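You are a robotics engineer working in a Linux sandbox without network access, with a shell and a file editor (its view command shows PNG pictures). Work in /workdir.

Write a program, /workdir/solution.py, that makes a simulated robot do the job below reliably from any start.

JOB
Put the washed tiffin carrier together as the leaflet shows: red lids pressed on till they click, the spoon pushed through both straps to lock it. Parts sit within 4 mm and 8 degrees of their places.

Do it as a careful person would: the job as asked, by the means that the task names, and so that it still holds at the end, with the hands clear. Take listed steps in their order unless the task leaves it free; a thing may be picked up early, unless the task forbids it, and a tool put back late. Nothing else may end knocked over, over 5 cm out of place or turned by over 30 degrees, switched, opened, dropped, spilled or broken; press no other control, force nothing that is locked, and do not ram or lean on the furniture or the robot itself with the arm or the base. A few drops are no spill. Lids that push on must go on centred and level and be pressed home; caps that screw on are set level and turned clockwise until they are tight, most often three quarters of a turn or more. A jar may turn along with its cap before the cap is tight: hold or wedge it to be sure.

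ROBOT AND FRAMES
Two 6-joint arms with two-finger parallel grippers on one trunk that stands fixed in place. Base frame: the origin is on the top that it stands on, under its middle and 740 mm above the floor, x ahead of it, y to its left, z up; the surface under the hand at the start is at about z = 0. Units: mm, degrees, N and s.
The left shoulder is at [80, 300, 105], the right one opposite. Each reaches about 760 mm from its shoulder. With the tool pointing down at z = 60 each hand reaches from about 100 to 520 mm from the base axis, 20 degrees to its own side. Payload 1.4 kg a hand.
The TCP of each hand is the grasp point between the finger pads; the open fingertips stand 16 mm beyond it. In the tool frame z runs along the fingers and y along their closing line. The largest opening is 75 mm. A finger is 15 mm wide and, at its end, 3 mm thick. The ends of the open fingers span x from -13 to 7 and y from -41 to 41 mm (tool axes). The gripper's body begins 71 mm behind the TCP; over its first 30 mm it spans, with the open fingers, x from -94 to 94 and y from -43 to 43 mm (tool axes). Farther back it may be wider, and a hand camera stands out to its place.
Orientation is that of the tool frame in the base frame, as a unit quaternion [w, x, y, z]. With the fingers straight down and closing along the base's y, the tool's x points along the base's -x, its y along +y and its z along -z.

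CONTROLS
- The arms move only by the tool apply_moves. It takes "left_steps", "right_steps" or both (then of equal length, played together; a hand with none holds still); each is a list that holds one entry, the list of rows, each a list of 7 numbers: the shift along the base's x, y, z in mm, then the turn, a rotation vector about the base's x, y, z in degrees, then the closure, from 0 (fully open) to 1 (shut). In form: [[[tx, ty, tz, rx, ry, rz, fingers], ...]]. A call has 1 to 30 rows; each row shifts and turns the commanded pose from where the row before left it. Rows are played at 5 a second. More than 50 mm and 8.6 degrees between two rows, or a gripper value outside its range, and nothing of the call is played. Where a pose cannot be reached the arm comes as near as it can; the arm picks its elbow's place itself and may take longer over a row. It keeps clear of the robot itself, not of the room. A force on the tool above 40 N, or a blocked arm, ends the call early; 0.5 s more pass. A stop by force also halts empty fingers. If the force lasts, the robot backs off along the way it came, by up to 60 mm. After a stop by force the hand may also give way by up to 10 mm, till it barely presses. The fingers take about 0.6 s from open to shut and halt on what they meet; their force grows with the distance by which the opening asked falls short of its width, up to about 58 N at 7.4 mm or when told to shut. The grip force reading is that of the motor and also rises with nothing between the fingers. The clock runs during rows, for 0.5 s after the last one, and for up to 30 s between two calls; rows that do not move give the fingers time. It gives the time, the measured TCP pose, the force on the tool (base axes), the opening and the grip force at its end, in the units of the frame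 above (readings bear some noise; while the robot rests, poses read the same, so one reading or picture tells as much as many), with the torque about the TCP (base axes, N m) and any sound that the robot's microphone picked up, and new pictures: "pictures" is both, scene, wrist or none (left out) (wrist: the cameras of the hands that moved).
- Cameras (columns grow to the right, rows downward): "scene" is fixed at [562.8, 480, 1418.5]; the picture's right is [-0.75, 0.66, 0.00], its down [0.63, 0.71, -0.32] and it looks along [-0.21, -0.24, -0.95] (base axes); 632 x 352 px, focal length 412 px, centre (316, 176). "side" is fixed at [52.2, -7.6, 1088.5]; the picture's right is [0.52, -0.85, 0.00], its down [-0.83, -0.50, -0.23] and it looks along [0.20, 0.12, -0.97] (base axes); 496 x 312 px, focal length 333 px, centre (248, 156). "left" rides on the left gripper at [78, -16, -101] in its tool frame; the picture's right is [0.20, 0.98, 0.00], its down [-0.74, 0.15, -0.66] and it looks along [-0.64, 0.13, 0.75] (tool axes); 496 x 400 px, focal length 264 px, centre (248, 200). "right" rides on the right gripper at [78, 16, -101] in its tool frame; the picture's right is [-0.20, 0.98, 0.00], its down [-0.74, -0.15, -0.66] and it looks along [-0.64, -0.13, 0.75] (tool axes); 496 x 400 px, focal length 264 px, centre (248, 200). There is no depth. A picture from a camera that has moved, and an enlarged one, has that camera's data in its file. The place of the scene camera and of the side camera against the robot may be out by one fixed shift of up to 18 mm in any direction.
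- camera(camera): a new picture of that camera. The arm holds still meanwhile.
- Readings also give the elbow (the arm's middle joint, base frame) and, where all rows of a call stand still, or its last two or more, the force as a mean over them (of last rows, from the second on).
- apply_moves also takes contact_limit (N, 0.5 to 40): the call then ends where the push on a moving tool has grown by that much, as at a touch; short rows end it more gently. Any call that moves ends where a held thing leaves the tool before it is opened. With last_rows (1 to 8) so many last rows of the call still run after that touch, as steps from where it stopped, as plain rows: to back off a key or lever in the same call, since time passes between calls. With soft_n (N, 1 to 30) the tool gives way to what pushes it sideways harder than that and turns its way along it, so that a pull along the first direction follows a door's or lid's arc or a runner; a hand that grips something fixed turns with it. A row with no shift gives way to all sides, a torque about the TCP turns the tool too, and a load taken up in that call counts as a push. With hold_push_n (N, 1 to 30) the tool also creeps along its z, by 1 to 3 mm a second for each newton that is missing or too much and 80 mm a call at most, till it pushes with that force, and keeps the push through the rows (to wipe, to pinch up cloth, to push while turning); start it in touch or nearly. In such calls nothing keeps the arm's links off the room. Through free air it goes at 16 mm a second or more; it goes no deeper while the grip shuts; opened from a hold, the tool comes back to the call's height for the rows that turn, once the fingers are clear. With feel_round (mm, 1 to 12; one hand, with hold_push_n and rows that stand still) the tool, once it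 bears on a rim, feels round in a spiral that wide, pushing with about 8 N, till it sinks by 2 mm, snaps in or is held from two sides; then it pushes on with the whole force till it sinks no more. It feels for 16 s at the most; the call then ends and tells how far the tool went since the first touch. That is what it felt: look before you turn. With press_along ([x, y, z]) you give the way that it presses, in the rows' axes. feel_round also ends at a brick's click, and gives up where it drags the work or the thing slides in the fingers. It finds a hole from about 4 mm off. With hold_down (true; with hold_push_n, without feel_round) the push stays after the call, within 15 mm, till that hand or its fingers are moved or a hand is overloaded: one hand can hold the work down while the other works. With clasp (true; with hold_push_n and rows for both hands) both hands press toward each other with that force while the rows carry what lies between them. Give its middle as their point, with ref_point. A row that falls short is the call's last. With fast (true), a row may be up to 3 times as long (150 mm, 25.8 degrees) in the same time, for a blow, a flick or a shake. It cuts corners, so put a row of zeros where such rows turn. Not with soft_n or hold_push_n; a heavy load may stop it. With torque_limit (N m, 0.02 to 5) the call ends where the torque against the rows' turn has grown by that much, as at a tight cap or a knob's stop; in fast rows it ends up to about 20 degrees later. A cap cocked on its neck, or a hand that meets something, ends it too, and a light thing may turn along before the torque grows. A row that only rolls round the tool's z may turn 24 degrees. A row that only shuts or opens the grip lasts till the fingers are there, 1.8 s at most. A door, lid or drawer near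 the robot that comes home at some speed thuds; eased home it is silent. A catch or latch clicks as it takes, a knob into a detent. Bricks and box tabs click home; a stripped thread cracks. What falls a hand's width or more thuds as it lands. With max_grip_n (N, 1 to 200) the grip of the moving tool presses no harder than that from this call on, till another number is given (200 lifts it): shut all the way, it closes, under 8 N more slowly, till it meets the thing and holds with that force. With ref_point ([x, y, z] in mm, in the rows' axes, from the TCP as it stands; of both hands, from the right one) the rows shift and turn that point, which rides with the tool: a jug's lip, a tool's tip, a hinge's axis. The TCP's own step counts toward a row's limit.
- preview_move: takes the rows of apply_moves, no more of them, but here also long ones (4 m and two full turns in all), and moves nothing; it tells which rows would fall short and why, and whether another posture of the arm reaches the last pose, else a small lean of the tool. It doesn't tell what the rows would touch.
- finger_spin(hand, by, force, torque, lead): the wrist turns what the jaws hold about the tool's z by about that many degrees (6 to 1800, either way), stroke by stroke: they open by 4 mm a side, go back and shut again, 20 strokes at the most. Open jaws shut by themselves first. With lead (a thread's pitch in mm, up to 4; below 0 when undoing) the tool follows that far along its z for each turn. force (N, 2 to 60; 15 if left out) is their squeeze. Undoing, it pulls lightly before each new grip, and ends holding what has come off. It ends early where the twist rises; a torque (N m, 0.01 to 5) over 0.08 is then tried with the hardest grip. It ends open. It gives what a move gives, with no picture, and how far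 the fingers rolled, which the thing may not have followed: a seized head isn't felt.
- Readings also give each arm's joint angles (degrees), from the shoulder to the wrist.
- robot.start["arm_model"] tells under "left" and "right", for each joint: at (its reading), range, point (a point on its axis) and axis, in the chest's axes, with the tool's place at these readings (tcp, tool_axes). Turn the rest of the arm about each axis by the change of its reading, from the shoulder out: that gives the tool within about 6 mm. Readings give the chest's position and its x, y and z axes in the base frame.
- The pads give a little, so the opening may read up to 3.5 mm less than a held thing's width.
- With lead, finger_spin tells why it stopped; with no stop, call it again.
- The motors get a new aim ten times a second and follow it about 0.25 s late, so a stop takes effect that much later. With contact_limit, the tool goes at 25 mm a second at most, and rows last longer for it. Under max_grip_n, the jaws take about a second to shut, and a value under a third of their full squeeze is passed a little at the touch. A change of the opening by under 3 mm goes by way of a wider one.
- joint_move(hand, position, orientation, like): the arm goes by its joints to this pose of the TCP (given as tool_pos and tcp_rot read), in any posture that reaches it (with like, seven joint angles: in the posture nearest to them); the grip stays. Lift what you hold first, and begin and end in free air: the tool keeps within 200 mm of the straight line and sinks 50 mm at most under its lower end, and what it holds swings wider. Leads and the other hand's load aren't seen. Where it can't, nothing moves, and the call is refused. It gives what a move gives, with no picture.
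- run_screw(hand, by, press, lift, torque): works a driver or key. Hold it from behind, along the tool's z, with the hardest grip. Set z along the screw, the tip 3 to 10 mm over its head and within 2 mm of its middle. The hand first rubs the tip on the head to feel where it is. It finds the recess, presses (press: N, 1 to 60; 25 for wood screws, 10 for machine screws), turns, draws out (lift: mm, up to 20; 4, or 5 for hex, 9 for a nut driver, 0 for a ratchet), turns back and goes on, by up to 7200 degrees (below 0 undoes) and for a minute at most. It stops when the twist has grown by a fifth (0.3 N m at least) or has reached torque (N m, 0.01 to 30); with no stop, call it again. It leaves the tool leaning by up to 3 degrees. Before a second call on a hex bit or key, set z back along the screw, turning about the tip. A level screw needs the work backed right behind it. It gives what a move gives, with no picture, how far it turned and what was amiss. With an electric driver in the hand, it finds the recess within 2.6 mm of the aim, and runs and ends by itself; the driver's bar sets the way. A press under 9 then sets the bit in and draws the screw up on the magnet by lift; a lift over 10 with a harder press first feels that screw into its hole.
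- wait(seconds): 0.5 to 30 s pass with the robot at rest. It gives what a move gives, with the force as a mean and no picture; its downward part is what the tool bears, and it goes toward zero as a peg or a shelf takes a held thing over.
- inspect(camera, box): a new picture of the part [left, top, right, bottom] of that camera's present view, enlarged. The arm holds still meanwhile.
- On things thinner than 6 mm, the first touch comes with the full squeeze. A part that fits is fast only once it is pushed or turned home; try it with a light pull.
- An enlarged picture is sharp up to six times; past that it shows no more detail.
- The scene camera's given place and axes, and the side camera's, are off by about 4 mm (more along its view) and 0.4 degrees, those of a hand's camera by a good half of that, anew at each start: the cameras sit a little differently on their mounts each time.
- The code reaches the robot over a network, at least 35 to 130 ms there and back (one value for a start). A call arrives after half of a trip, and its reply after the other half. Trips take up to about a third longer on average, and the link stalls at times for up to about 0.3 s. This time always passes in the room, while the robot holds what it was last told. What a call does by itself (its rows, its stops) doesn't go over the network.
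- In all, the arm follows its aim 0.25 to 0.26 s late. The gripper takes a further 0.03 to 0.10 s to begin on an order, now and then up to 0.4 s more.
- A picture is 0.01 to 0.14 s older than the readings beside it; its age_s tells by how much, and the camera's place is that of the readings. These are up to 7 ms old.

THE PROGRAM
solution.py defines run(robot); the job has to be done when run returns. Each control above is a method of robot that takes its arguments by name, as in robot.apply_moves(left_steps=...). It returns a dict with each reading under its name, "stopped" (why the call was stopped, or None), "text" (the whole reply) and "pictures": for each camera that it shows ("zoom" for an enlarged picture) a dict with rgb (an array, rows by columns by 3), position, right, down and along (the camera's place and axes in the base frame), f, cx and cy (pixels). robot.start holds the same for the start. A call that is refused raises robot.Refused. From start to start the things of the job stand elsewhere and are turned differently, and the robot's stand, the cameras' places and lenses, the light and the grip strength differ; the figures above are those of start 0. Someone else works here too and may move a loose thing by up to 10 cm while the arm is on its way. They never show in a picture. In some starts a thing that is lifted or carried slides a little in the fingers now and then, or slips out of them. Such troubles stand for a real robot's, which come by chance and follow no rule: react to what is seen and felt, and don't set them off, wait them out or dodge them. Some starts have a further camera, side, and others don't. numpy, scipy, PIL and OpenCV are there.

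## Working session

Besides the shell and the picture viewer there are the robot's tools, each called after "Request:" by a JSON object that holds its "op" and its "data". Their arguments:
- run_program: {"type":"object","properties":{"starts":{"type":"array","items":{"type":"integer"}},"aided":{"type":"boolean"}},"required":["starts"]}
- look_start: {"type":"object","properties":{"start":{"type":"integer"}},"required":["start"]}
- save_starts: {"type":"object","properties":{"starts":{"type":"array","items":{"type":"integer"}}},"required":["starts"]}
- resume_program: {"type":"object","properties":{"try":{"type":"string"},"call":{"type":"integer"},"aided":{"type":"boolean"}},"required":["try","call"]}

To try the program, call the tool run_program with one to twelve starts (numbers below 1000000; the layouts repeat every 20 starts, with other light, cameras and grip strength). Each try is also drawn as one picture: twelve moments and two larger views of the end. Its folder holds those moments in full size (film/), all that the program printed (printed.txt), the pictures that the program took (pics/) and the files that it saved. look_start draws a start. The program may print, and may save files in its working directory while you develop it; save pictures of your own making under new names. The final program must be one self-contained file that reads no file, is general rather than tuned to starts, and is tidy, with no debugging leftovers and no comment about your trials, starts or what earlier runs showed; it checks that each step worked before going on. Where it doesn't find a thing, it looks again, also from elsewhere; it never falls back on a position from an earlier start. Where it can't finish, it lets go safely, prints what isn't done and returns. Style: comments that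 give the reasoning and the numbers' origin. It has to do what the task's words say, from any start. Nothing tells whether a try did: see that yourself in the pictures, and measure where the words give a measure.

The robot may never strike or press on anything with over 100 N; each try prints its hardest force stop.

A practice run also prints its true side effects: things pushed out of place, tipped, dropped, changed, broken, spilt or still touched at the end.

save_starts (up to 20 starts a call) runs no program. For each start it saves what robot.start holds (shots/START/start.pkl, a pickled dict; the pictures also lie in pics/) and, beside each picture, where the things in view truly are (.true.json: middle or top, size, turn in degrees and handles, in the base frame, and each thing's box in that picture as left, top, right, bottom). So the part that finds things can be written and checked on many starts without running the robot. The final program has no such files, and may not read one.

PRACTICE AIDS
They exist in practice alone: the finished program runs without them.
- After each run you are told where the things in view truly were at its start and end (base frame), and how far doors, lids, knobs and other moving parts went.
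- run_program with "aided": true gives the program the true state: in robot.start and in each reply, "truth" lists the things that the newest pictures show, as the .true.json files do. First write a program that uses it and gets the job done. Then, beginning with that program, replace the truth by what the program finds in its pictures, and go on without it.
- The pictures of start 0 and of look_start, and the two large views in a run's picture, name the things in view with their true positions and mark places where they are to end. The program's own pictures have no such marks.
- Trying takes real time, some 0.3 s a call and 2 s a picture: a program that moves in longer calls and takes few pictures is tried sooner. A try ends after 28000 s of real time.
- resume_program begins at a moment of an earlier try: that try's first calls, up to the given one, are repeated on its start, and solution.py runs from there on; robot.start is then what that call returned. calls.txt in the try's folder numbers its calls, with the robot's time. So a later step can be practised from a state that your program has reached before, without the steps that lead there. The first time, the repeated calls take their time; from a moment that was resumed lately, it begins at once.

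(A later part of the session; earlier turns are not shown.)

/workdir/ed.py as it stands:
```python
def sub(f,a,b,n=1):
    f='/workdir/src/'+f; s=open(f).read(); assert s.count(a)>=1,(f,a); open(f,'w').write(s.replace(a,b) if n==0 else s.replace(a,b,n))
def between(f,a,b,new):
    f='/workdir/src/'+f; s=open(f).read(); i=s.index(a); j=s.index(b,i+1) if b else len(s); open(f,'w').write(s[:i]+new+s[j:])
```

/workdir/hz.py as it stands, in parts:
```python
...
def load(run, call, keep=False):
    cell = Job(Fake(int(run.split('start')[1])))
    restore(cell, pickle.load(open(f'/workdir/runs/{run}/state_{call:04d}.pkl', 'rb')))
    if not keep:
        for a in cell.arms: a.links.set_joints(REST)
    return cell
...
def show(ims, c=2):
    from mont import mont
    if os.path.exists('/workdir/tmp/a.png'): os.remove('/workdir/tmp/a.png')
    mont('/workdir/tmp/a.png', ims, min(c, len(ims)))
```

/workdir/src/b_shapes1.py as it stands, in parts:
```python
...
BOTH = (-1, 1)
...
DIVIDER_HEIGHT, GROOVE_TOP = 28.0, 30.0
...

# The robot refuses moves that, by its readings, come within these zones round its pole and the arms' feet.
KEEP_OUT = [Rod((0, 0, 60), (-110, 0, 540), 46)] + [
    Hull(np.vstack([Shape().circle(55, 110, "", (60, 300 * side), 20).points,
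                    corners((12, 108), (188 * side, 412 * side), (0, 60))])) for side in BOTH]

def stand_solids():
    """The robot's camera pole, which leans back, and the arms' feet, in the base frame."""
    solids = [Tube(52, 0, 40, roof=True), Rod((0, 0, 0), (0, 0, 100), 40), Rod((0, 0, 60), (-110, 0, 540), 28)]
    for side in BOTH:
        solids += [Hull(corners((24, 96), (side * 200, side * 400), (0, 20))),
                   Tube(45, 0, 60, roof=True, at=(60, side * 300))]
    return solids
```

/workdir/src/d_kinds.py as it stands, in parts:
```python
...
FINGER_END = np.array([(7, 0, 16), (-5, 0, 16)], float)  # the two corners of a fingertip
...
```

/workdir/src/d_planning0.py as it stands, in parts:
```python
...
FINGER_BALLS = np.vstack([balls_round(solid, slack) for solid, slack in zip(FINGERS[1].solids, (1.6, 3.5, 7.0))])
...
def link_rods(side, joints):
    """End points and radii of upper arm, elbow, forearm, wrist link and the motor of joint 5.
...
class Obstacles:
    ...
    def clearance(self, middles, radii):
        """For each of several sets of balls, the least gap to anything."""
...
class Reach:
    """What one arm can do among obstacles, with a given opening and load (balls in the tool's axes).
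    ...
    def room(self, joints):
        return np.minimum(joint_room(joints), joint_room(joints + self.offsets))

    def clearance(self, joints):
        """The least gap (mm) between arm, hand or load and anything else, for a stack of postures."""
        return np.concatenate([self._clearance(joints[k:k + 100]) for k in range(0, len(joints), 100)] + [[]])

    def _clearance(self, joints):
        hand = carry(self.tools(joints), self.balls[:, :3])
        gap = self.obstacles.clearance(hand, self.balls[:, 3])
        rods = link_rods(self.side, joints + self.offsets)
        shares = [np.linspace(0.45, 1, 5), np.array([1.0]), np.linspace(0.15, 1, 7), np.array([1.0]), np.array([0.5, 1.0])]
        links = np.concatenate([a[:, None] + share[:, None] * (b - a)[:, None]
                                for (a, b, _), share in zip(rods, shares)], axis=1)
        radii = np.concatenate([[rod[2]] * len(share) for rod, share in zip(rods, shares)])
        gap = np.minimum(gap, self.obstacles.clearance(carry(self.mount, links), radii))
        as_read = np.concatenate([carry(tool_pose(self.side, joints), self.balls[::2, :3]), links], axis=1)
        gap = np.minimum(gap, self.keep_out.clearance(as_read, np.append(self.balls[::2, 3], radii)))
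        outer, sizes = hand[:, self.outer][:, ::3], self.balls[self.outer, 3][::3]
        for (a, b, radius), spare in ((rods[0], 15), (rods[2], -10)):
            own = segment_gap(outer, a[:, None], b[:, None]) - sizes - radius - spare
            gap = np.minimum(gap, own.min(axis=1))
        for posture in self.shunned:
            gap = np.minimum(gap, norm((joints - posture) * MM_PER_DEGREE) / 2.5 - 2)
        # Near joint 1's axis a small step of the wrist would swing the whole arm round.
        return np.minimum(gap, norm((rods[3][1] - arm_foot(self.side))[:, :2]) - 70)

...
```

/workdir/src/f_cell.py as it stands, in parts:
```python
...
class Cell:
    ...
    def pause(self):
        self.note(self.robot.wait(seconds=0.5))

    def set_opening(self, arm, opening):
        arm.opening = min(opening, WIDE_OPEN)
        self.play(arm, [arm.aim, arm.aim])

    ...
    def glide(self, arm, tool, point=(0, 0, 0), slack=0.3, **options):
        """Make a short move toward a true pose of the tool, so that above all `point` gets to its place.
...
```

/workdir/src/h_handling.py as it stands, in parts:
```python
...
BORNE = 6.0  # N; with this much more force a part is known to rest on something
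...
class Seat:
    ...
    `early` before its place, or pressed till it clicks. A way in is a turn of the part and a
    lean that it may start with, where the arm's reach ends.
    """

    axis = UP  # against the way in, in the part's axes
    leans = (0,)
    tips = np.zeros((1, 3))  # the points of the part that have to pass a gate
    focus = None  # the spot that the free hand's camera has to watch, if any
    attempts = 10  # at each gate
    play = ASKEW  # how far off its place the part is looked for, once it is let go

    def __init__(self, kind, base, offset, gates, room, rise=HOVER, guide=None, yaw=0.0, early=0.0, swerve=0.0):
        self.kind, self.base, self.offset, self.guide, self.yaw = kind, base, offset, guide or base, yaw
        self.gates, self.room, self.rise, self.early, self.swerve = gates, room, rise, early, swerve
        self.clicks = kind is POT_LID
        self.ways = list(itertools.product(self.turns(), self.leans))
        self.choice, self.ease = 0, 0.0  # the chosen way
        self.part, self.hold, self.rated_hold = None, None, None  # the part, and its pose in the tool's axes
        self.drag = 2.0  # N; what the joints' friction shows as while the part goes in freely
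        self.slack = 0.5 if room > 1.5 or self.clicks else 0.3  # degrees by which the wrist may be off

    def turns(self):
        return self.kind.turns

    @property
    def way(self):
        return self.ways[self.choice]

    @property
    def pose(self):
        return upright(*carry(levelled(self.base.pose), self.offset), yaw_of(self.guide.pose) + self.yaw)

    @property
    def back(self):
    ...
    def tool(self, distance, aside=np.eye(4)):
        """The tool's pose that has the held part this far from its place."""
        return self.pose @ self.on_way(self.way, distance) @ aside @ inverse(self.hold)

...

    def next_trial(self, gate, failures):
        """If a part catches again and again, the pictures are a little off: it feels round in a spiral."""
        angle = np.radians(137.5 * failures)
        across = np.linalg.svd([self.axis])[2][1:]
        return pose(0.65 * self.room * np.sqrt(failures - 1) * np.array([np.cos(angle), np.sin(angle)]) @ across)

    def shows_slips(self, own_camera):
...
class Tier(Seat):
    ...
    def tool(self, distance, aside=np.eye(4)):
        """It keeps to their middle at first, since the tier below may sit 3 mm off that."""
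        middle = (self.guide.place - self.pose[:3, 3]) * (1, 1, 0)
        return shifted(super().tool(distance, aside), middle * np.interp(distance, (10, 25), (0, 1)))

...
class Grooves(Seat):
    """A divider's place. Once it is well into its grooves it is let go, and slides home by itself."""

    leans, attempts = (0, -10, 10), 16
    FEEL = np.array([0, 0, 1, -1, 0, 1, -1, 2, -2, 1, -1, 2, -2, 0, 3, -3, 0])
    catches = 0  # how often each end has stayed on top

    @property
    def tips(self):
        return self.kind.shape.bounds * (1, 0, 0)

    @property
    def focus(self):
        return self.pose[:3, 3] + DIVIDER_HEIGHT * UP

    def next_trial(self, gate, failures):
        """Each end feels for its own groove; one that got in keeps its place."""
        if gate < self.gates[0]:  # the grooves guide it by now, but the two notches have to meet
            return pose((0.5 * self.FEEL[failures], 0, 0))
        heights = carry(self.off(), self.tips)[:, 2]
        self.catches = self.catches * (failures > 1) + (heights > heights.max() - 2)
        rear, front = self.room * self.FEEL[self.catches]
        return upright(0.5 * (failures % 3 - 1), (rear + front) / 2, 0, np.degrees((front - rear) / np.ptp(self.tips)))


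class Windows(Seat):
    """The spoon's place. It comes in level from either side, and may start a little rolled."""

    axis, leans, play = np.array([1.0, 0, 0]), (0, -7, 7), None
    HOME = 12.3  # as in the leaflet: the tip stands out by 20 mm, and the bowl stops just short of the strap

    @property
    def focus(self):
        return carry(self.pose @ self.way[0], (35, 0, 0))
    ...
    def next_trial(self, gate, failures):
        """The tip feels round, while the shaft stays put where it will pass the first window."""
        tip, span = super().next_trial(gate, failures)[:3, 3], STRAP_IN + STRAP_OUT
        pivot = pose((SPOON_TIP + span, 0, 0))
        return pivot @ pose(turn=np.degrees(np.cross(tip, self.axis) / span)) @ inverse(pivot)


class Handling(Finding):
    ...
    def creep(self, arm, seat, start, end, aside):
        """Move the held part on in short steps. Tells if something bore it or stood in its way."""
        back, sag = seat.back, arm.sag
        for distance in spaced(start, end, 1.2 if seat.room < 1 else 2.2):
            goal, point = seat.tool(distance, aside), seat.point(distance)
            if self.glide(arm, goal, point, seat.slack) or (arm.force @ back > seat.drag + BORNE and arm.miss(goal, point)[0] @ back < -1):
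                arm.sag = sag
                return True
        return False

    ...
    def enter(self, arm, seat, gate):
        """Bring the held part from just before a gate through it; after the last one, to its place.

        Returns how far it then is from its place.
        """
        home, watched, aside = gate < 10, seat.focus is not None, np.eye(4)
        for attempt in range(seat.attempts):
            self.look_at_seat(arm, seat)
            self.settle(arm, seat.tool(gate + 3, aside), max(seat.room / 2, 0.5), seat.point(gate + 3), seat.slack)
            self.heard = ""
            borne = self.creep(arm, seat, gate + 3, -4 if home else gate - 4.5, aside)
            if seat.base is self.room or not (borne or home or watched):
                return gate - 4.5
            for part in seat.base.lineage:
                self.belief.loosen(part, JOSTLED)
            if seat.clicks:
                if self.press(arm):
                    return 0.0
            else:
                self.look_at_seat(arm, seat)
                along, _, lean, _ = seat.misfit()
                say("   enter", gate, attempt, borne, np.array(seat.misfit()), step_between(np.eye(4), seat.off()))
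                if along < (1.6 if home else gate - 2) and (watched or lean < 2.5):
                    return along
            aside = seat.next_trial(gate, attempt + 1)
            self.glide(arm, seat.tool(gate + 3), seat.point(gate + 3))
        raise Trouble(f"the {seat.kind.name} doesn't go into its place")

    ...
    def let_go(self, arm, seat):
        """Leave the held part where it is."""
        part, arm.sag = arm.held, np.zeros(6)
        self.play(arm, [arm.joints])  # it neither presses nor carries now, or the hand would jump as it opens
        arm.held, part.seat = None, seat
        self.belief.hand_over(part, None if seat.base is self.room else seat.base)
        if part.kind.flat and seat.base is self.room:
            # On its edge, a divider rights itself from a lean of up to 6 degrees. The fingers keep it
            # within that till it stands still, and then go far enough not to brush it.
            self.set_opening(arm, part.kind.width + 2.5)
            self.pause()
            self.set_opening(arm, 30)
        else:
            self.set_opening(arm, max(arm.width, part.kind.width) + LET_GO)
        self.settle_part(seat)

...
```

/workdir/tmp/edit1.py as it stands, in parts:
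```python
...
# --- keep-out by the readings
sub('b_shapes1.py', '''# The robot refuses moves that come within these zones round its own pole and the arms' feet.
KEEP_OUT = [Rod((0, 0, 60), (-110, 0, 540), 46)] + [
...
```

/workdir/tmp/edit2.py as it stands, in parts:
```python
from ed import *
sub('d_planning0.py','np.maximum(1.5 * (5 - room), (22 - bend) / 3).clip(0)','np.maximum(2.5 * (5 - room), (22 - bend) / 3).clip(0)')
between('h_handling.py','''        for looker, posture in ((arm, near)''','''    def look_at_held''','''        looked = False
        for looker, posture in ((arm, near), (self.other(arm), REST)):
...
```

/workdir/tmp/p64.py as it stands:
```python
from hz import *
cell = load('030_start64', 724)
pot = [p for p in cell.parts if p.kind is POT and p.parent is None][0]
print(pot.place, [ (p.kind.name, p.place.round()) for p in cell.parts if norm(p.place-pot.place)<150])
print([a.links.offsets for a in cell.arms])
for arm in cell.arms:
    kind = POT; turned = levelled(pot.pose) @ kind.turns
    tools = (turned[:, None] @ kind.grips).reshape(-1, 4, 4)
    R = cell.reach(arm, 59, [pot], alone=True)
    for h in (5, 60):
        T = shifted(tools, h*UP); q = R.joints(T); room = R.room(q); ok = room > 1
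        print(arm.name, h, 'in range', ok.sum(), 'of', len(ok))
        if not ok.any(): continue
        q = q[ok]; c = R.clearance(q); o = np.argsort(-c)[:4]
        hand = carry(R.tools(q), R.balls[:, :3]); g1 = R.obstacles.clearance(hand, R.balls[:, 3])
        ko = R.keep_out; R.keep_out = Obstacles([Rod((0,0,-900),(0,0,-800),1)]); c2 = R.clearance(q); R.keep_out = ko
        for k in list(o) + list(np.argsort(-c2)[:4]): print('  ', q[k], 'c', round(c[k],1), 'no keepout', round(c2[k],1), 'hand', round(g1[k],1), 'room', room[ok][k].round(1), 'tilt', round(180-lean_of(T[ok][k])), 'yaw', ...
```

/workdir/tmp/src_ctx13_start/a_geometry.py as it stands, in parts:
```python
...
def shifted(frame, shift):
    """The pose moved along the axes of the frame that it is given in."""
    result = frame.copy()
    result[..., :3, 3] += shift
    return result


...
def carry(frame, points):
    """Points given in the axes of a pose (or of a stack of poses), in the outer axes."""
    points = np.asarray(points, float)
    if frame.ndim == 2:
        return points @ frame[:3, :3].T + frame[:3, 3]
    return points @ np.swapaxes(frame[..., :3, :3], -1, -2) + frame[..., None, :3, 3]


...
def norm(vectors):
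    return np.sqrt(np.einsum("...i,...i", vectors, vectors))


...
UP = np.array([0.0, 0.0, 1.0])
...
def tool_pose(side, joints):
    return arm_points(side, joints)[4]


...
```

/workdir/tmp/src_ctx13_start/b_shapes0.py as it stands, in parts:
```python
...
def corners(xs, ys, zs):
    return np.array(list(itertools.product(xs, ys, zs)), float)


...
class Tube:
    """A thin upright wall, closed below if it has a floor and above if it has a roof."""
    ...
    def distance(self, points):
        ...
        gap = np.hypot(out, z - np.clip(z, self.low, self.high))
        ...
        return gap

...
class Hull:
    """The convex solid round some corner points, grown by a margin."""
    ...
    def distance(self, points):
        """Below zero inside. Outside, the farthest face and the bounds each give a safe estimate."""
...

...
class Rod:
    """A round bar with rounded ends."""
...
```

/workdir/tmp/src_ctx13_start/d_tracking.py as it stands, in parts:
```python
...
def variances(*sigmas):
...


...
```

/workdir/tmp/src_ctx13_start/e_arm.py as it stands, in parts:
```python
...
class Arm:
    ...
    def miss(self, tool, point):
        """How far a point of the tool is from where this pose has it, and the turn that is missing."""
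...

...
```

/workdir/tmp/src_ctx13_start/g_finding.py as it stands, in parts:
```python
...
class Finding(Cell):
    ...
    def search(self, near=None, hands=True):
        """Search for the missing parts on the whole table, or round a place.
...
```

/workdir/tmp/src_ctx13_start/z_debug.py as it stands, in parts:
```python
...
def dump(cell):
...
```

```bash
cd /workdir && cat > tmp/prev.py <<'E'
from hz import *
import re, collections
D = [d for r in ('031_start0', '031_start4') for d in pickle.load(open(f'runs/{r}/prev.pkl', 'rb'))]
print(len(D), sum('every row' in d['text'] for d in D))
print([d['text'][:400] for d in D if 'every row' not in d['text']][:4])
S = []  # posture, side, opening, refused
for d in D:
    rows = sorted(int(x) for x in re.findall(r'row (\d+):', d['text']))
    first = rows[0] if rows else 29
    for k in range(21, min(first, 28)): S.append((d['post'][k], d['side'], d['opening'], k == first - 1))
print(len(S), sum(s[3] for s in S))
pickle.dump(S, open('tmp/prevS.pkl', 'wb'))
rows = []
for q, side, opening, ref in S:
    R = Reach(side, np.zeros(6), np.eye(4), KEEP_OUT, opening); j = q[None]
    hand = carry(tool_pose(side, j), R.balls[:, :3]); rods = link_rods(side, j)
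    shares = [np.linspace(0.45, 1, 5), np.array([1.0]), np.linspace(0.15, 1, 7), np.array([1.0]), np.array([0.5, 1.0])]
    links = np.concatenate([a[:, None] + share[:, None] * (b - a)[:, None] for (a, b, _), share in zip(rods, shares)], axis=1)
    radii = np.concatenate([[rod[2]] * len(share) for rod, share in zip(rods, shares)])
    nf = 2 * len(FINGER_BALLS); own = KEEP_OUT[1 + (side > 0)]; oth = KEEP_OUT[1 + (side < 0)]
    v = []
    for sol in (KEEP_OUT[0], own, oth):
        dh = sol.distance(hand[0]) - R.balls[:, 3]; dl = sol.distance(links[0]) - radii
        v += [dh[:nf].min(), dh[nf:].min(), dl.min()]
    rows.append(v + [ref])
A = np.array(rows); names = 'pole-finger pole-palm pole-link own-finger own-palm own-link oth-finger oth-palm oth-link'.split()
who = A[:, :9].argmin(axis=1); least = A[:, :9].min(axis=1)
for k, n in enumerate(names):
    m = who == k
    print(n.ljust(12), ' '.join(f"{lo}:{int(A[m & (least >= lo) & (least < lo + 4), 9].sum())}/{(m & (least >= lo) & (least < lo + 4)).sum()}" for lo in range(-24, 20, 4)))
E
python3 tmp/prev.py
```

```text
700 505
["left hand would fall short: row 27, 28 (row 27: the arm would meet the robot's body; short by 4.0 mm and 0.0 degrees; no clear posture reaches the last pose from here; it does with the tool turned by [11.0, 8.0, -7.0] degrees about the base axes)", "right hand would fall short: row 28 (row 28: the arm would meet the robot's body; short by 3.0 mm and 0.0 degrees; no clear posture reaches the last pose from here; it does with the tool turned by [-8.0, -9.0, -9.0] degrees about the base axes)", "left hand would fall short: row 28 (row 28: the arm would meet the robot's body; short by 6.0 mm and 0.0 degrees; no clear posture reaches the last pose from here; it does with the tool turned by [-15.0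, 0.0, -3.0] degrees about the base axes)", 'left hand would fall short: row 27, 28 (row 27: the arm would meet the other arm; short by 4.0 mm and 0.0 degrees; no clear posture reaches the last pose from here; it does with the tool turned by [5.0, 9.0, -11.0] degrees about the base axes)']
4355 181
pole-finger  -24:0/0 -20:0/0 -16:0/0 -12:0/10 -8:0/37 -4:1/88 0:1/124 4:0/129 8:1/67 12:0/43 16:0/18
pole-palm    -24:0/0 -20:0/4 -16:0/22 -12:0/51 -8:0/71 -4:0/148 0:0/270 4:0/203 8:0/91 12:1/57 16:0/18
pole-link    -24:0/0 -20:0/2 -16:0/34 -12:3/64 -8:1/87 -4:1/92 0:1/95 4:0/77 8:0/49 12:0/17 16:0/15
own-finger   -24:1/1 -20:7/8 -16:12/28 -12:22/73 -8:13/107 -4:10/132 0:3/139 4:0/129 8:0/70 12:0/66 16:0/50
own-palm     -24:0/0 -20:2/3 -16:0/11 -12:2/27 -8:0/28 -4:0/41 0:0/30 4:0/33 8:0/22 12:0/24 16:0/15
own-link     -24:0/0 -20:0/0 -16:0/0 -12:0/0 -8:0/0 -4:0/0 0:0/0 4:0/0 8:0/0 12:0/0 16:0/0
oth-finger   -24:2/3 -20:11/17 -16:15/52 -12:21/82 -8:26/120 -4:7/151 0:4/128 4:7/127 8:4/97 12:1/72 16:1/55
oth-palm     -24:0/0 -20:0/0 -16:0/0 -12:0/0 -8:0/2 -4:0/2 0:0/5 4:0/5 8:0/1 12:0/3 16:0/1
oth-link     -24:0/0 -20:0/0 -16:0/0 -12:0/0 -8:0/0 -4:0/0 0:0/0 4:0/0 8:0/0 12:0/0 16:0/0
```

```bash
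cd /workdir && cat > tmp/prev2.py <<'E'
from hz import *
import re, collections
D = [d for r in ('031_start0', '031_start4') for d in pickle.load(open(f'runs/{r}/prev.pkl', 'rb'))]
S = []; why = collections.Counter()
for d in D:
    m = re.search(r'\(row (\d+): ([^;]*);', d['text']); first = int(m[1]) if m else 29; w = m[2] if m else ''
    why[w, first > 21] += 1
    for k in range(21, min(first, 28)): S.append((d['post'][k], d['side'], d['opening'], w if k == first - 1 else ''))
print(why)
P = []; L = []
for q, side, opening, w in S:
    R = Reach(side, np.zeros(6), np.eye(4), KEEP_OUT, opening); P.append(np.column_stack([carry(tool_pose(side, q), R.balls[:, :3]), R.balls[:, 3]])); L.append(w)
n = min(len(p) for p in P); P = np.array([p[:n] for p in P]); L = np.array(L); P[..., 1] = np.abs(P[..., 1])
import matplotlib; matplotlib.use('Agg'); import matplotlib.pyplot as plt
fig, ax = plt.subplots(1, 3, figsize=(21, 7))
ok = P[L == ''].reshape(-1, 4); ok = ok[(ok[:, 1] > 150) & (ok[:, 1] < 420) & (ok[:, 0] < 160) & (ok[:, 0] > -30)]
for a, (z0, z1) in zip(ax, ((0, 25), (25, 50), (50, 80))):
    m = (ok[:, 2] - ok[:, 3] > z0) & (ok[:, 2] - ok[:, 3] < z1) if z0 else ok[:, 2] - ok[:, 3] < z1
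    for x, y, z, r in ok[m][::2]: a.add_patch(plt.Circle((x, y), max(r - 2, 1), color='g', alpha=.15, lw=0))
    a.set_xlim(-30, 160); a.set_ylim(150, 350); a.set_aspect(1); a.grid(); a.set_title(f'{z0}-{z1}')
    T = np.array([tool_pose(s[1], s[0])[:3, 3] for s in S]); T[:, 1] = abs(T[:, 1])
    a.plot(*T[np.char.find(L, 'body') >= 0][:, :2].T, 'r.'); a.plot(*T[np.char.find(L, 'other') >= 0][:, :2].T, 'b.')
plt.tight_layout(); plt.savefig('tmp/a.png', dpi=80)
pickle.dump((P, L, S), open('tmp/prevP.pkl', 'wb'))
E
python3 tmp/prev2.py
```

```text
Counter({('', True): 505, ("the arm would meet the robot's body", True): 146, ('the arm would meet the other arm', True): 35, ('the arm would meet the other arm', False): 14})Traceback (most recent call last):
  File "/workdir/tmp/prev2.py", line 14, in <module>
    import matplotlib; matplotlib.use('Agg'); import matplotlib.pyplot as plt
    ^^^^^^^^^^^^^^^^^
ModuleNotFoundError: No module named 'matplotlib'
```

View /workdir/tmp/a.png

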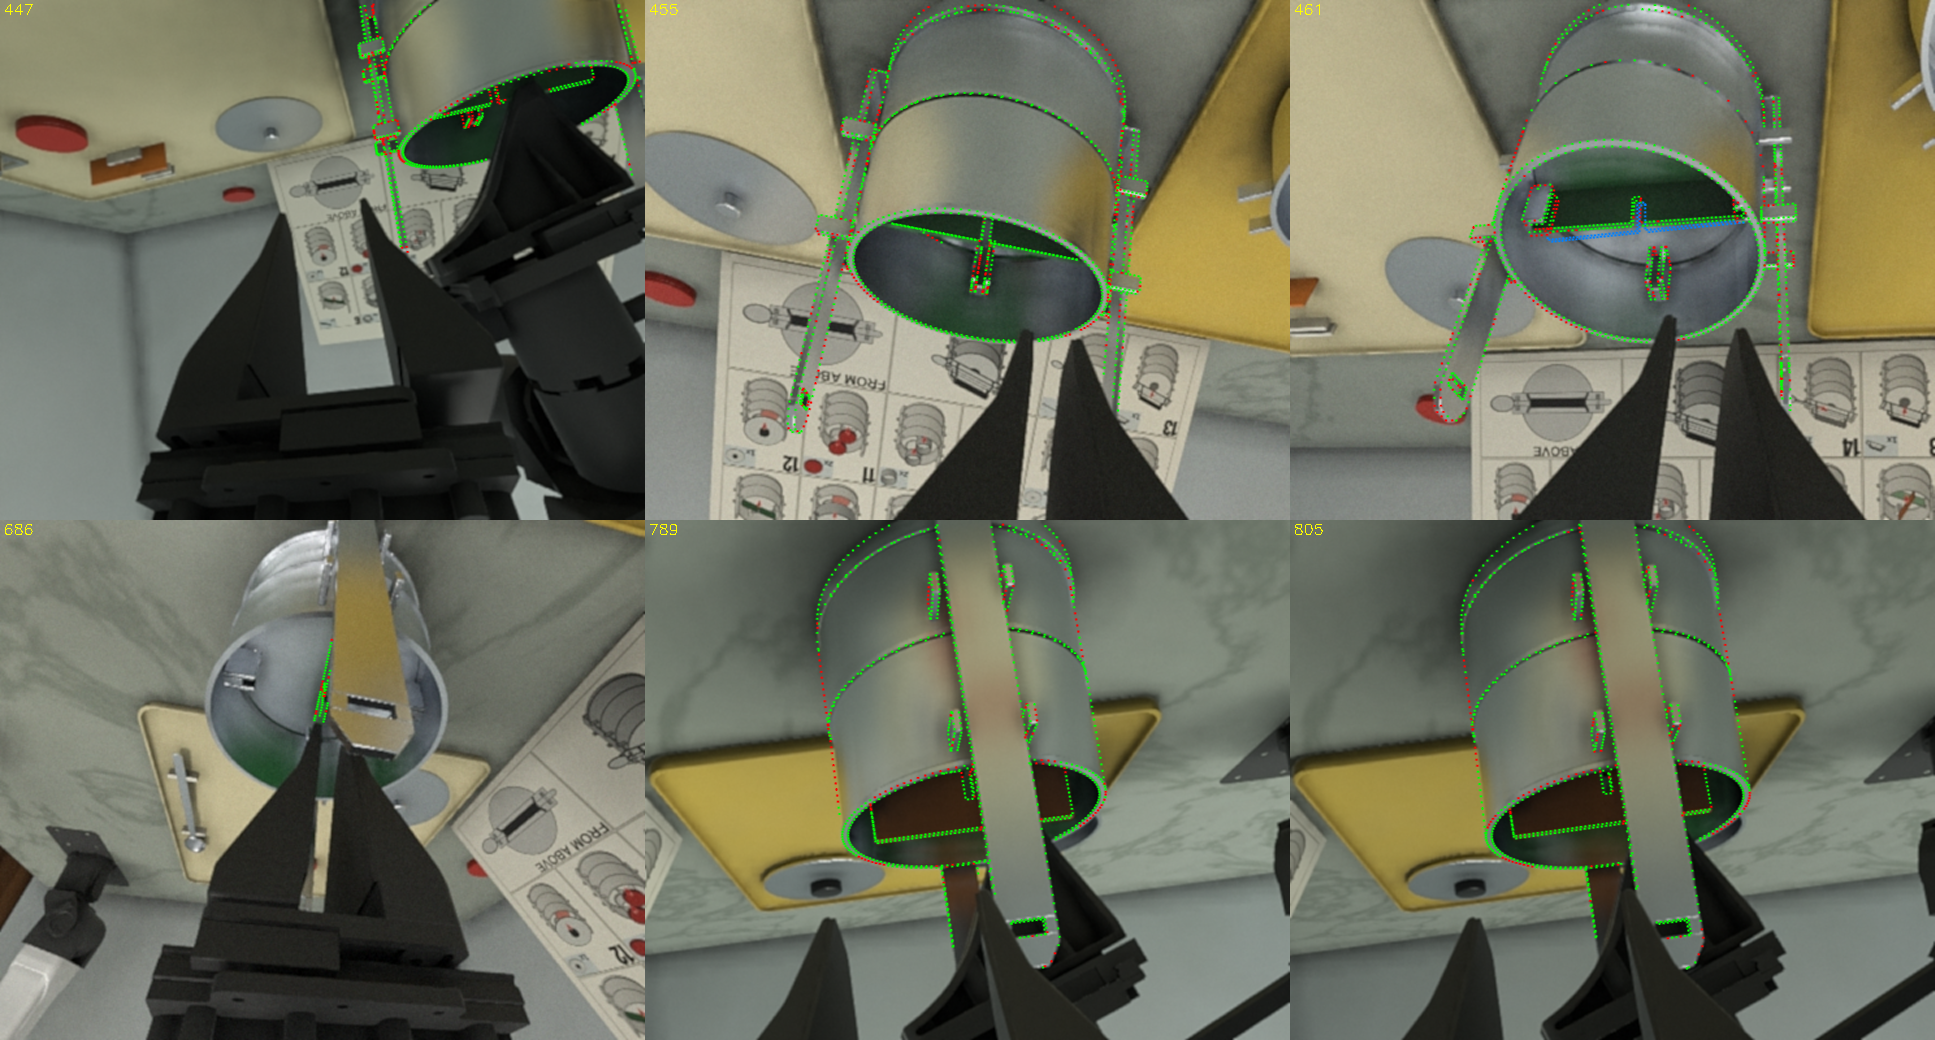

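```bash
cd /workdir && sed -i '/matplotlib/,/savefig/d' tmp/prev2.py && python3 tmp/prev2.py && cat > tmp/prev3.py <<'E'
import pickle, numpy as np
from scipy.optimize import differential_evolution
P, L, S = pickle.load(open('tmp/prevP.pkl', 'rb'))
body, other = np.char.find(L, 'body') >= 0, np.char.find(L, 'other') >= 0
near = ((P[..., 1] > 140) & (P[..., 0] < 170)).any(axis=1); print(near.sum(), (body & ~near).sum(), (other & ~near).sum())
P, body, other = P[near], body[near], other[near]; y = body | other
P = P[:, P[..., 2].min(axis=0) < 130]
def box(x0, x1, yi, h):
    d = np.stack([np.maximum(x0 - P[..., 0], P[..., 0] - x1), np.maximum(yi - P[..., 1], P[..., 1] - 600 + yi), P[..., 2] - h], -1)
    return (np.linalg.norm(d.clip(0), axis=-1) + d.max(-1).clip(max=0) - P[..., 3]).min(axis=1)
def cyl(r, h):
    d = np.stack([np.hypot(P[..., 0] - 60, P[..., 1] - 300) - r, P[..., 2] - h], -1)
    return (np.linalg.norm(d.clip(0), axis=-1) + d.max(-1).clip(max=0) - P[..., 3]).min(axis=1)
def gap(p): return np.minimum(box(*p[:4]), cyl(*p[4:6])) - p[6]
def loss(p, m):
    g = gap(p)[m]; return (np.logaddexp(0, np.where(y[m], g, -g) / 1.5).clip(max=4) * np.where(y[m], 4, 1)).sum()
for name, m in (('body', ~other),):
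    r = differential_evolution(loss, [(0, 50), (70, 130), (170, 230), (0, 90), (20, 80), (20, 130), (-5, 20)], args=(m,), maxiter=25, popsize=8, seed=0, tol=1e-3, polish=False)
    g = gap(r.x); print(name, r.x.round(1), r.fun)
    print(' '.join(f"{lo}:{(body & (g >= lo) & (g < lo + 2)).sum()}+{(other & (g >= lo) & (g < lo + 2)).sum()}/{((g >= lo) & (g < lo + 2)).sum()}" for lo in range(-14, 40, 2)))
E
time python3 tmp/prev3.py
```

```text
Counter({('', True): 505, ("the arm would meet the robot's body", True): 146, ('the arm would meet the other arm', True): 35, ('the arm would meet the other arm', False): 14})
3694 2 0
body [ 35.6  81.8 201.   42.1  44.4  84.7  16.5] 651.0442342883484
-14:9+0/9 -12:10+0/13 -10:7+0/10 -8:19+1/34 -6:31+2/60 -4:24+1/57 -2:14+5/83 0:12+3/110 2:8+5/116 4:7+5/108 6:0+0/129 8:2+0/138 10:0+4/134 12:0+1/146 14:0+4/148 16:0+1/152 18:0+1/151 20:0+0/121 22:0+0/137 24:1+0/128 26:0+0/125 28:0+0/107 30:0+0/112 32:0+1/104 34:0+1/92 36:0+0/94 38:0+0/90
real	5m22.316s
user	4m57.828s
sys	0m24.225s
```

```bash
cd /workdir && cat > tmp/feel.py <<'E'
import numpy as np
rng = np.random.default_rng(1)
FEEL = np.array([0, 0, 1, -1, 0, 1, -1, 2, -2, 1, -1, 2, -2, 0, 3, -3, 0])
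def sim(method, bias, win, prior=0.7, lr=0.3, gain=1.0, n=2000):
    E = np.random.default_rng(0).normal(size=(400, 2)) * prior; K = np.exp(-((E[:, None] - E) ** 2).sum(-1) / 0.5); res = []
    for _ in range(n):
        b = rng.normal(size=2) * bias; aim = np.zeros(2); w = np.ones(len(E))
        for f in range(1, 17):
            at = aim + rng.normal(size=2) * 0.65
            if (np.abs(at - b) < win).all(): break
            m = at + rng.normal(size=2) * 0.35
            w = w * np.where((np.abs(E - m) < (0.9, 0.7)).all(axis=1), lr, 1)
            aim = dict(old=lambda: np.array([0.5 * (f % 3 - 1), 0.7 * FEEL[f]]), centre=lambda: np.zeros(2), mean=lambda: gain * w @ E / w.sum(), mode=lambda: E[np.argmax(K @ w)],
                       spiral=lambda: gain * np.sqrt(f - 1) * np.array([np.cos(2.4 * f), np.sin(2.4 * f)]), away=lambda: aim - gain * m * np.exp(-(m @ m) / 2))[method]()
        else: f = 24
        res.append(f)
    res = np.array(res); return f"{res.mean():5.2f}/{(res > 16).mean():.3f}"
for name, k in (('old', {}), ('centre', {}), ('spiral', dict(gain=.25)), ('spiral', dict(gain=.35)), ('mean', {}), ('mean', dict(gain=2)), ('mode', {}), ('mode', dict(prior=.55, lr=.4))):
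    print(name.ljust(7), str(k).ljust(28), *[sim(name, b, w, **k) for b, w in ((.35, (.9, .7)), (.6, (.9, .7)), (.9, (.9, .7)), (.5, (.5, .6)))])
E
python3 tmp/feel.py
```

```text
old     {}                            2.22/0.004  3.19/0.021  5.94/0.098  6.07/0.102
centre  {}                            2.02/0.001  3.16/0.019  6.29/0.133  4.96/0.046
spiral  {'gain': 0.25}                2.00/0.001  3.23/0.015  6.19/0.115  4.93/0.048
spiral  {'gain': 0.35}                1.99/0.001  3.21/0.015  5.78/0.088  5.32/0.070
mean    {}                            2.03/0.001  3.12/0.018  6.35/0.134  4.76/0.041
mean    {'gain': 2}                   2.02/0.000  3.07/0.015  5.84/0.109  4.77/0.041
mode    {}                            2.04/0.000  2.96/0.011  5.50/0.084  5.03/0.047
mode    {'prior': 0.55, 'lr': 0.4}    1.96/0.000  2.92/0.008  6.09/0.112  4.71/0.035
```

```bash
cd /workdir && rm -rf tmp/src_ctx14_start && cp -r src tmp/src_ctx14_start && grep -n "class Hull" -A26 src/b_shapes0.py && grep -n "class Tube" -A8 src/b_shapes0.py && cat ed.py && cat mock.py | head -120
```

```text
55:class Hull:
56-    """The convex solid round some corner points, grown by a margin."""
57-
58-    def __init__(self, points, margin=0.0):
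59-        planes = np.unique(ConvexHull(points).equations.round(6), axis=0)
60-        self.normals, self.offsets = planes[:, :3], planes[:, 3] - margin
61-        self.bounds = bounds_of(np.asarray(points, float), margin)
62-
63-    def distance(self, points):
64-        """Below zero inside. Outside, the farthest face and the bounds each give a safe estimate."""
65-        faces = (self.normals @ points.T + self.offsets[:, None]).max(axis=0)
66-        return np.where(faces > 0, np.maximum(faces, norm(points - np.clip(points, *self.bounds))), faces)
67-
68-    def hides(self, points, eye):
69-        near = points @ self.normals.T + self.offsets
70-        far = eye @ self.normals.T + self.offsets
71-        share = near / np.where(np.abs(near - far) < 1e-9, 1e-9, near - far)
72-        enter = np.where(near > far, share, -np.inf).max(axis=1)
73-        leave = np.where(near <= far, share, np.inf).min(axis=1)
74-        return np.maximum(enter, 0) < np.minimum(leave, 1)
75-
76-
77-class Rod:
78-    """A round bar with rounded ends."""
79-
80-    def __init__(self, a, b, radius):
81-        self.a, self.b, self.radius = np.array(a, float), np.array(b, float), radius
21:class Tube:
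22-    """A thin upright wall, closed below if it has a floor and above if it has a roof."""
23-
24-    def __init__(self, radius, low, high, floor=False, roof=False, at=(0, 0)):
25-        self.radius, self.low, self.high, self.at = radius, low, high, np.array([*at, 0.0])
26-        self.levels = [level for level, closed in ((low, floor), (high, roof)) if closed]
27-        self.bounds = np.array([[-radius, -radius, low], [radius, radius, high]]) + self.at
28-
29-    def distance(self, points):
def sub(f,a,b,n=1):
    f='/workdir/src/'+f; s=open(f).read(); assert s.count(a)>=1,(f,a); open(f,'w').write(s.replace(a,b) if n==0 else s.replace(a,b,n))
def between(f,a,b,new):
    f='/workdir/src/'+f; s=open(f).read(); i=s.index(a); j=s.index(b,i+1) if b else len(s); open(f,'w').write(s[:i]+new+s[j:])
# kinematic mock with perfect vision: python3 mock.py layouts... (V=1 verbose)
from hz import *
import hz, sys, json, time, re
os.chdir('/workdir/tmp/h')
NAMES = {'tiffin frame': FRAME, 'two-well tin': TWO_WELL_TIN, 'pickle pot': POT, 'deep grooved tin': GROOVED_TIN, 'long divider': LONG_DIVIDER, 'short divider': SHORT_DIVIDER, 'flat inner lid': FLAT_LID, 'black-knobbed lid': KNOB_LID, 'carrying handle': HANDLE, 'locking spoon': SPOON, 'pickle pot lid': POT_LID}
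def truth(st):
    out = {}
    for f in glob.glob(f'/workdir/shots/{st}/pics/*.true.json'):
        for x in json.load(open(f))['things']: out[(x['name'], tuple(x['centre']))] = x
    return [(NAMES[x['name']], x['centre'], x['yaw'], x['foot_top_z'][0]) for x in out.values()]
class Mock:
    class Refused(Exception): pass
    truth = None
    def __init__(s, n):
        s.start = pickle.load(open(f'/workdir/shots/{n}/start.pkl', 'rb')); s.t = 0; s.pics = 0; s.seat = None; s.T = {}; s.w = {}; s.F = {}
        for a in SIDE:
            w, x, y, z = s.start[f'{a}_tcp_rot']; s.T[a] = pose(s.start[f'{a}_tool_pos'], Rotation.from_quat([x, y, z, w]).as_matrix()); s.w[a] = 75.
        s.q = {a: joints_for(SIDE[a], s.T[a]) for a in SIDE}
    def reply(s):
        r = dict(stopped=None, time_s=s.t)
        for arm in s.cell.arms:
            a = arm.name; F = np.zeros(3); aim = joints_for(arm.side, s.T[a]); band = np.array([.08, .15, .15, .45, .45, .45]); s.q[a] = np.clip(s.q[a], aim - band, aim + band); T = tool_pose(arm.side, s.q[a])
            if arm.held and s.seat and s.seat.part is arm.held:
                home = s.seat.pose @ s.seat.on_way(s.seat.way, 0); off = (inverse(home) @ T @ arm.held.local)[:3, 3]; d = off @ s.seat.axis
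                if d < 0 and norm(off) < 15 and s.seat.kind is not SPOON:
                    T = shifted(T, -d * UP); F = -4 * d * UP
                    if s.seat.clicks: r['heard'] = 'snap'
            x, y, z, w = Rotation.from_matrix(T[:3, :3]).as_quat(); q = joints_for(arm.side, T)
            if not np.isfinite(q).all(): raise RuntimeError('unreachable')
            r.update({f'{a}_tool_pos': T[:3, 3], f'{a}_tcp_rot': [w, x, y, z], f'{a}_joint angles': np.insert(q, 2, 0), f'{a}_grip_width': s.w[a], f'{a}_contact_force': F})
        return r
    def apply_moves(s, **k):
        for arm in s.cell.arms:
            a = arm.name
            for row in k.get(f'{a}_steps', [[]])[0]:
                if norm(np.array(row[:3])) > 50 or norm(np.array(row[3:6])) > 8.6: raise s.Refused('row too long')
                s.T[a] = pose(s.T[a][:3, 3] + row[:3], rotation(row[3:6]) @ s.T[a][:3, :3]); s.w[a] = 75 * (1 - row[6]); s.t += .2
                if row[6] == 1: s.w[a] = max(s.target.kind.width - 1, 1.5) if not arm.held else max(arm.held.kind.width - 1, 1.5)
        s.t += .6; return s.reply()
    def preview_move(s, **k): return dict(text='every row is in reach')
    def wait(s, seconds): s.t += seconds + .1; return s.reply()
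def build(n):
    m = Mock(n); cell = m.cell = Job(Spy(m)); things = truth(n); B = n in (4, 7, 9, 16, 17, 19); sh = np.array((-50, -150, 0)) * B
    lids = [(POT_LID, np.append(np.array(re.findall(r'-?[\d.]+', l.split('[')[2])[:2], float), 0), 0, None) for f in glob.glob(f'/workdir/runs/0*_start{n}/log.txt') + glob.glob(f'/workdir/runs/0*_start{n+20}/log.txt') for l in open(f) if 'found red lid' in l]
    for l in lids:
        if sum(t[0] is POT_LID for t in things) < 4 and all(norm(np.array(t[1][:2]) - l[1][:2]) > 40 for t in things): things.append(l)
    add = lambda kind, parent, T: cell.belief.add(Part(kind, parent, T), *np.zeros(6))
    cell.trays = [add(YELLOW_TRAY, None, upright(*(370, 410, 0) + sh)), add(CREAM_TRAY, None, upright(*(370, -130 - 20 * (n == 8), 0) + sh))]
    cell.room = Part(ROOM, cell.trays[0], inverse(cell.trays[0].pose) @ upright(*(550, 150, 0) + sh))
    for kind, c, yaw, z in things:
        cell.parts.append(add(kind, None, upright(*c[:2], cell.floor_at(np.array((*c[:2], 0.)))[0] + 10 * (kind is SPOON), yaw)))
        if kind in FIXTURES: cell.parts.append(add(FIXTURES[kind], cell.parts[-1], np.eye(4)))
    while sum(p.kind is POT_LID for p in cell.parts) < 4: cell.parts.append(add(POT_LID, None, min(cell.stands(Part(POT_LID, None, np.eye(4)))[:30], key=lambda p: p[1, 3])))
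    cell.everything = cell.trays + cell.parts; cell.belief.covariance *= 1e-3
    def snap(name, box=None):
        m.pics += 1; lens = cell.lenses[name]
        if box is None: return lens
        p = copy.copy(lens); k = lens.width / (box[2] - box[0]); p.f = lens.f * k; p.centre = (lens.centre - box[:2]) * k; return p
    def see(picture, camera, part, *a, **k): return cell.in_view(picture, camera, part) > 0.15
    def pick(arm, part, grip): m.target = part; return Job.pick(cell, arm, part, grip)
    def place(arm, seat):
        m.seat = seat
        try: return Job.place(cell, arm, seat)
        finally: m.seat = None
    def refind(part): print('   REFIND', part.kind.name); cell.parts = cell.parts
    cell.snap, cell.see, cell.pick, cell.place, cell.refind, cell.survey = snap, see, pick, place, refind, lambda kinds: [cell.rest(a) for a in cell.arms]
    return cell, m
if __name__ == '__main__':
    V = int(os.environ.get('V', 0)); hz.save_state = lambda c: None
    def quiet(*a):
        t = ' '.join(str(round(x, 1) if isinstance(x, float) else x) for x in a)
        if t.startswith(('TROUBLE', 'move', 'watch')) or V and (V > 1 or not t.startswith(('    glide', '   truth', '   width'))): print('  ', t[:170])
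    hz.say = quiet
    for n in map(int, sys.argv[1:]):
        t = time.process_time(); STATE['n'] = 0; cell, m = build(n)
        try: cell.assemble(cell.prepare()); r = 'DONE'
        except (Trouble, Missing) as e: r = f'FAILED {e}'
        print(n, r, 'calls', STATE['n'], 'pics', m.pics, 'robot s', round(m.t), 'cpu', round(time.process_time() - t), flush=True)
```

```bash
cd /workdir && python3 - <<'E'
from ed import *
between('b_shapes1.py', '# The robot refuses moves', 'def stand_solids', '''# The robot refuses moves that, by its readings, come within this margin of its pole or the arms' feet.
KEEP_OUT_MARGIN = 16.0
KEEP_OUT = [Rod((0, 0, 60), (-110, 0, 540), 20)] + [
    solid for side in BOTH for solid in (Hull(corners((35, 82), (201 * side, 399 * side), (0, 42))),
                                         Tube(44, 0, 85, roof=True, at=(60, 300 * side)))]


''')
sub('d_planning0.py', '''        gap = np.minimum(gap, self.keep_out.clearance(as_read, np.append(self.balls[::2, 3], radii)))
''', '''        spare = self.keep_out.clearance(as_read, np.append(self.balls[::2, 3], radii) + KEEP_OUT_MARGIN)
        gap = np.minimum(gap, np.maximum(spare, spare / 3))  # a refusal does no harm, so a doubtful posture is worth a try
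''')
sub('h_handling.py', '''    attempts = 10  # at each gate
''', '''    attempts, depth = 10, 4.5  # how often it is tried at each gate, and how far beyond that
''')
sub('h_handling.py', '''        self.drag = 2.0''', '''        self.stride = 0.65 * room  # of the spiral in which it feels round
        self.drag = 2.0''')
sub('h_handling.py', 'pose(0.65 * self.room * np.sqrt', 'pose(self.stride * np.sqrt')
between('h_handling.py', '''    leans, attempts = (0, -10, 10), 16''', '''    @property
    def tips''', '''    # An end that stays on top is hardly felt, as the divider turns in the fingers; only a deep try shows it.
    leans, attempts, depth = (0, -10, 10), 16, 6.0
    play = variances(2, 1, 5, 1, 6, 1)  # the grooves keep it upright, but an end may have stayed up

''')
between('h_handling.py', '''    def next_trial(self, gate, failures):
        """Each end feels''', '''class Windows''', '''
''')
sub('h_handling.py', '''        return self.pose[:3, 3] + DIVIDER_HEIGHT * UP


''', '''        return self.pose[:3, 3] + DIVIDER_HEIGHT * UP


''')
sub('h_handling.py', '''        self.stride = 0.65 * room  # of the spiral in which it feels round
''', '')
sub('h_handling.py', '''    def next_trial(self, gate, failures):
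        """If a part catches again and again, the pictures are a little off: it feels round in a spiral."""
        angle = np.radians(137.5 * failures)
        across = np.linalg.svd([self.axis])[2][1:]
        return pose(self.stride * np.sqrt(failures - 1) * np.array([np.cos(angle), np.sin(angle)]) @ across)
''', '''    def next_trial(self, failures):
        """If a part catches again and again, the pictures are a little off: it feels round in a spiral.

        The arm's own scatter of 0.6 mm does most of that where there is little room.
        """
        angle, radius = np.radians(137.5 * failures), 0.8 * (self.room - 0.35) * np.sqrt(failures - 1)
        return pose(radius * np.array([np.cos(angle), np.sin(angle)]) @ np.linalg.svd([self.axis])[2][1:])
''')
sub('h_handling.py', 'def next_trial(self, gate, failures)', 'def next_trial(self, failures)', 0)
sub('h_handling.py', 'super().next_trial(gate, failures)', 'super().next_trial(failures)')
sub('h_handling.py', 'seat.next_trial(gate, attempt + 1)', 'seat.next_trial(attempt + 1)')
sub('h_handling.py', '''-4 if home else gate - 4.5, aside)''', '''-4 if home else gate - seat.depth, aside)''')
sub('h_handling.py', '''return gate - 4.5''', '''return gate - seat.depth''')
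sub('h_handling.py', '''(1.6 if home else gate - 2)''', '''(1.6 if home else gate - seat.depth + 2.5)''')
sub('h_handling.py', '''            if self.glide(arm, goal, point, seat.slack) or (arm.force @ back > seat.drag + BORNE and arm.miss(goal, point)[0] @ back < -1):
''', '''            ended, lag = self.glide(arm, goal, point, seat.slack), -arm.miss(goal, point)[0] @ back
            # Far from the fingers, little force is enough to turn the soft wrist; then only the lag tells.
            if ended or lag > (1 if arm.force @ back > seat.drag + BORNE else 3.2):
''')
between('h_handling.py', '''            # On its edge, a divider rights''', '''        else:
            self.set_opening(arm, max(arm.width''', '''            # On its edge, a divider rights itself from a lean of up to 6 degrees. The fingers keep it within
            # that: barely open, they slide down almost to the table and wait there till it stands still.
            self.set_opening(arm, part.kind.width + 1.6)
            depth = carry(arm.tool.pose, FINGER_END)[:, 2].min() - seat.pose[2, 3] - 4
            self.glide(arm, shifted(arm.tool.pose, -depth * UP))
            self.pause()
            self.set_opening(arm, 30)
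''')
E
sed -n '/^class Grooves/,/^class Windows/p' src/h_handling.py; sed -n 21,53p src/b_shapes0.py; python3 tmp/p64.py | head -12; W=130 ./lg.sh 027_start47 835 850;  W=130 ./lg.sh 027_start59 770 785
```

```text
class Grooves(Seat):
    """A divider's place. Once it is well into its grooves it is let go, and slides home by itself."""

    # An end that stays on top is hardly felt, as the divider turns in the fingers; only a deep try shows it.
    leans, attempts, depth = (0, -10, 10), 16, 6.0
    play = variances(2, 1, 5, 1, 6, 1)  # the grooves keep it upright, but an end may have stayed up

    @property
    def tips(self):
        return self.kind.shape.bounds * (1, 0, 0)

    @property
    def focus(self):
        return self.pose[:3, 3] + DIVIDER_HEIGHT * UP


class Windows(Seat):
class Tube:
    """A thin upright wall, closed below if it has a floor and above if it has a roof."""

    def __init__(self, radius, low, high, floor=False, roof=False, at=(0, 0)):
        self.radius, self.low, self.high, self.at = radius, low, high, np.array([*at, 0.0])
        self.levels = [level for level, closed in ((low, floor), (high, roof)) if closed]
        self.bounds = np.array([[-radius, -radius, low], [radius, radius, high]]) + self.at

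    def distance(self, points):
        out, z = np.hypot(points[:, 0] - self.at[0], points[:, 1] - self.at[1]) - self.radius, points[:, 2]
        gap = np.hypot(out, z - np.clip(z, self.low, self.high))
        for level in self.levels:
            gap = np.minimum(gap, np.hypot(np.maximum(out, 0), z - level))
        return gap

    def hides(self, points, eye):
        start = points - self.at
        ray = unit(eye - points)
        a = (ray[:, :2] ** 2).sum(1) + 1e-9
        b = (start[:, :2] * ray[:, :2]).sum(1)
        square = b * b - a * ((start[:, :2] ** 2).sum(1) - self.radius ** 2)
        hidden = np.zeros(len(points), bool)
        length = norm(eye - points)
        for sign in (-1, 1):
            reach = (-b + sign * np.sqrt(np.maximum(square, 0))) / a
            level = start[:, 2] + reach * ray[:, 2]
            hidden |= (square > 0) & (reach > 0.3) & (reach < length) & (level > self.low) & (level < self.high)
        for level in self.levels:
            reach = (level - start[:, 2]) / np.where(np.abs(ray[:, 2]) < 1e-6, 1e-6, ray[:, 2])
            spot = start[:, :2] + reach[:, None] * ray[:, :2]
            hidden |= (reach > 0.3) & (reach < length) & (norm(spot) < self.radius)
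        return hidden

[  24.04 -172.62    0.  ] [('pot', array([  24., -173.,    0.]))]
[array([-0.27,  0.18,  0.07,  3.37, -2.36, -4.41]), array([-0.09,  0.64, -0.09,  0.54, -0.26, -1.53])]
left 5 in range 206 of 480
   [ 97.97  41.9   63.38  57.63 107.2   52.41] c 2.7 no keepout 19.0 hand 19.0 room 27.0 tilt 20 yaw 132
   [ 97.98  41.96  64.41  56.54 107.2   52.41] c 2.1 no keepout 16.6 hand 16.6 room 28.1 tilt 20 yaw 132
   [95.15 51.52 46.17 71.59 99.35 50.88] c 1.5 no keepout 18.2 hand 18.2 room 13.0 tilt 10 yaw 132
   [  97.77   51.5    46.08   81.43   82.49 -102.34] c 1.3 no keepout 9.5 hand 9.5 room 3.2 tilt 10 yaw -24
   [95.66 51.56 46.19 69.21 96.02 27.53] c -2.5 no keepout 25.5 hand 25.5 room 15.4 tilt 10 yaw 108
   [ 97.63  40.17  66.53  53.32 104.06  40.14] c 0.1 no keepout 23.8 hand 23.8 room 31.3 tilt 20 yaw 120
   [95.39 51.54 46.18 70.23 97.8  39.15] c -1.1 no keepout 23.3 hand 23.3 room 14.4 tilt 10 yaw 120
   [ 97.63  40.26  67.51  52.25 104.06  40.14] c -0.5 no keepout 20.9 hand 20.9 room 32.4 tilt 20 yaw 120
left 60 in range 118 of 480
835 glide r z=39.6 miss [-1. 0.8 -1.4] 1.0 F [0. -4. 2.] 
836 glide r z=39.6 miss [-0.9 0. 0.3] 0.4 F [-1. 1. -1.] 
837 glide r z=26.8 miss [0.2 -0.5 -0.2] 0.4 F [0. 0. 2.] 
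838 glide r z=23.8 miss [0.7 -0.9 0.6] 0.3 F [1. -3. 2.] 
839 glide r z=23.8 miss [-0.1 0.6 -0.1] 0.2 F [-0. 2. -2.] 
841 glide r z=53.9 miss [-0.8 1.8 -0.8] 0.7 F [2. -0. -5.] 
842 glide r z=83.9 miss [-1.2 0.4 0.5] 0.8 F [0. -1. -6.] 
842 width 52.6
842 PLACE right red lid
844 see 844 red lid: OK 0.88/3/121 [-0.5 0.9 -0.6 0.7 -0.7 -0.] sd [1.6 0.6 1.1]
844 way 23 0 1.76
845 reply {'heard': 'thud'}
845 TROUBLE the red lid isn't where it was
847 glide r z=256.7 miss [-3.2 1.5 1.3] 0.5 F [-4. 1. -3.] 
770 see 770 red lid: OK 0.96/2/128 [0.6 -0.4 0. -0.2 -0.1 -0.] sd [0.8 0.6 0.7]
771 glide r z=39.7 miss [-0.7 0.1 -0.4] 0.1 F [-4. 1. -0.] 
772 glide r z=26.9 miss [0.8 1. 0.4] 0.1 F [0. 0. 2.] 
773 glide r z=23.9 miss [-1.6 0.4 -0.2] 0.2 F [-5. 2. -0.] 
774 glide r z=23.9 miss [-0.3 -0. 0.7] 0.1 F [2. -1. 1.] 
776 glide r z=53.2 miss [0.8 -0.2 2.9] 0.5 F [0. -0. -5.] 
777 glide r z=83.2 miss [0.5 -0.5 2.4] 0.8 F [1. -0. -7.] 
777 width 53.2
777 PLACE right red lid
779 see 779 red lid: OK 0.94/8/118 [0.7 0.9 -0.2 -1. -0.3 2.4] sd [1.7 0.6 0.9]
779 way 24 0 1.25
780 reply {'heard': 'thud'}
780 TROUBLE the red lid isn't where it was
782 glide r z=234.0 miss [-0.9 -0.4 -0.2] 0.4 F [-3. -4. -5.] 
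```

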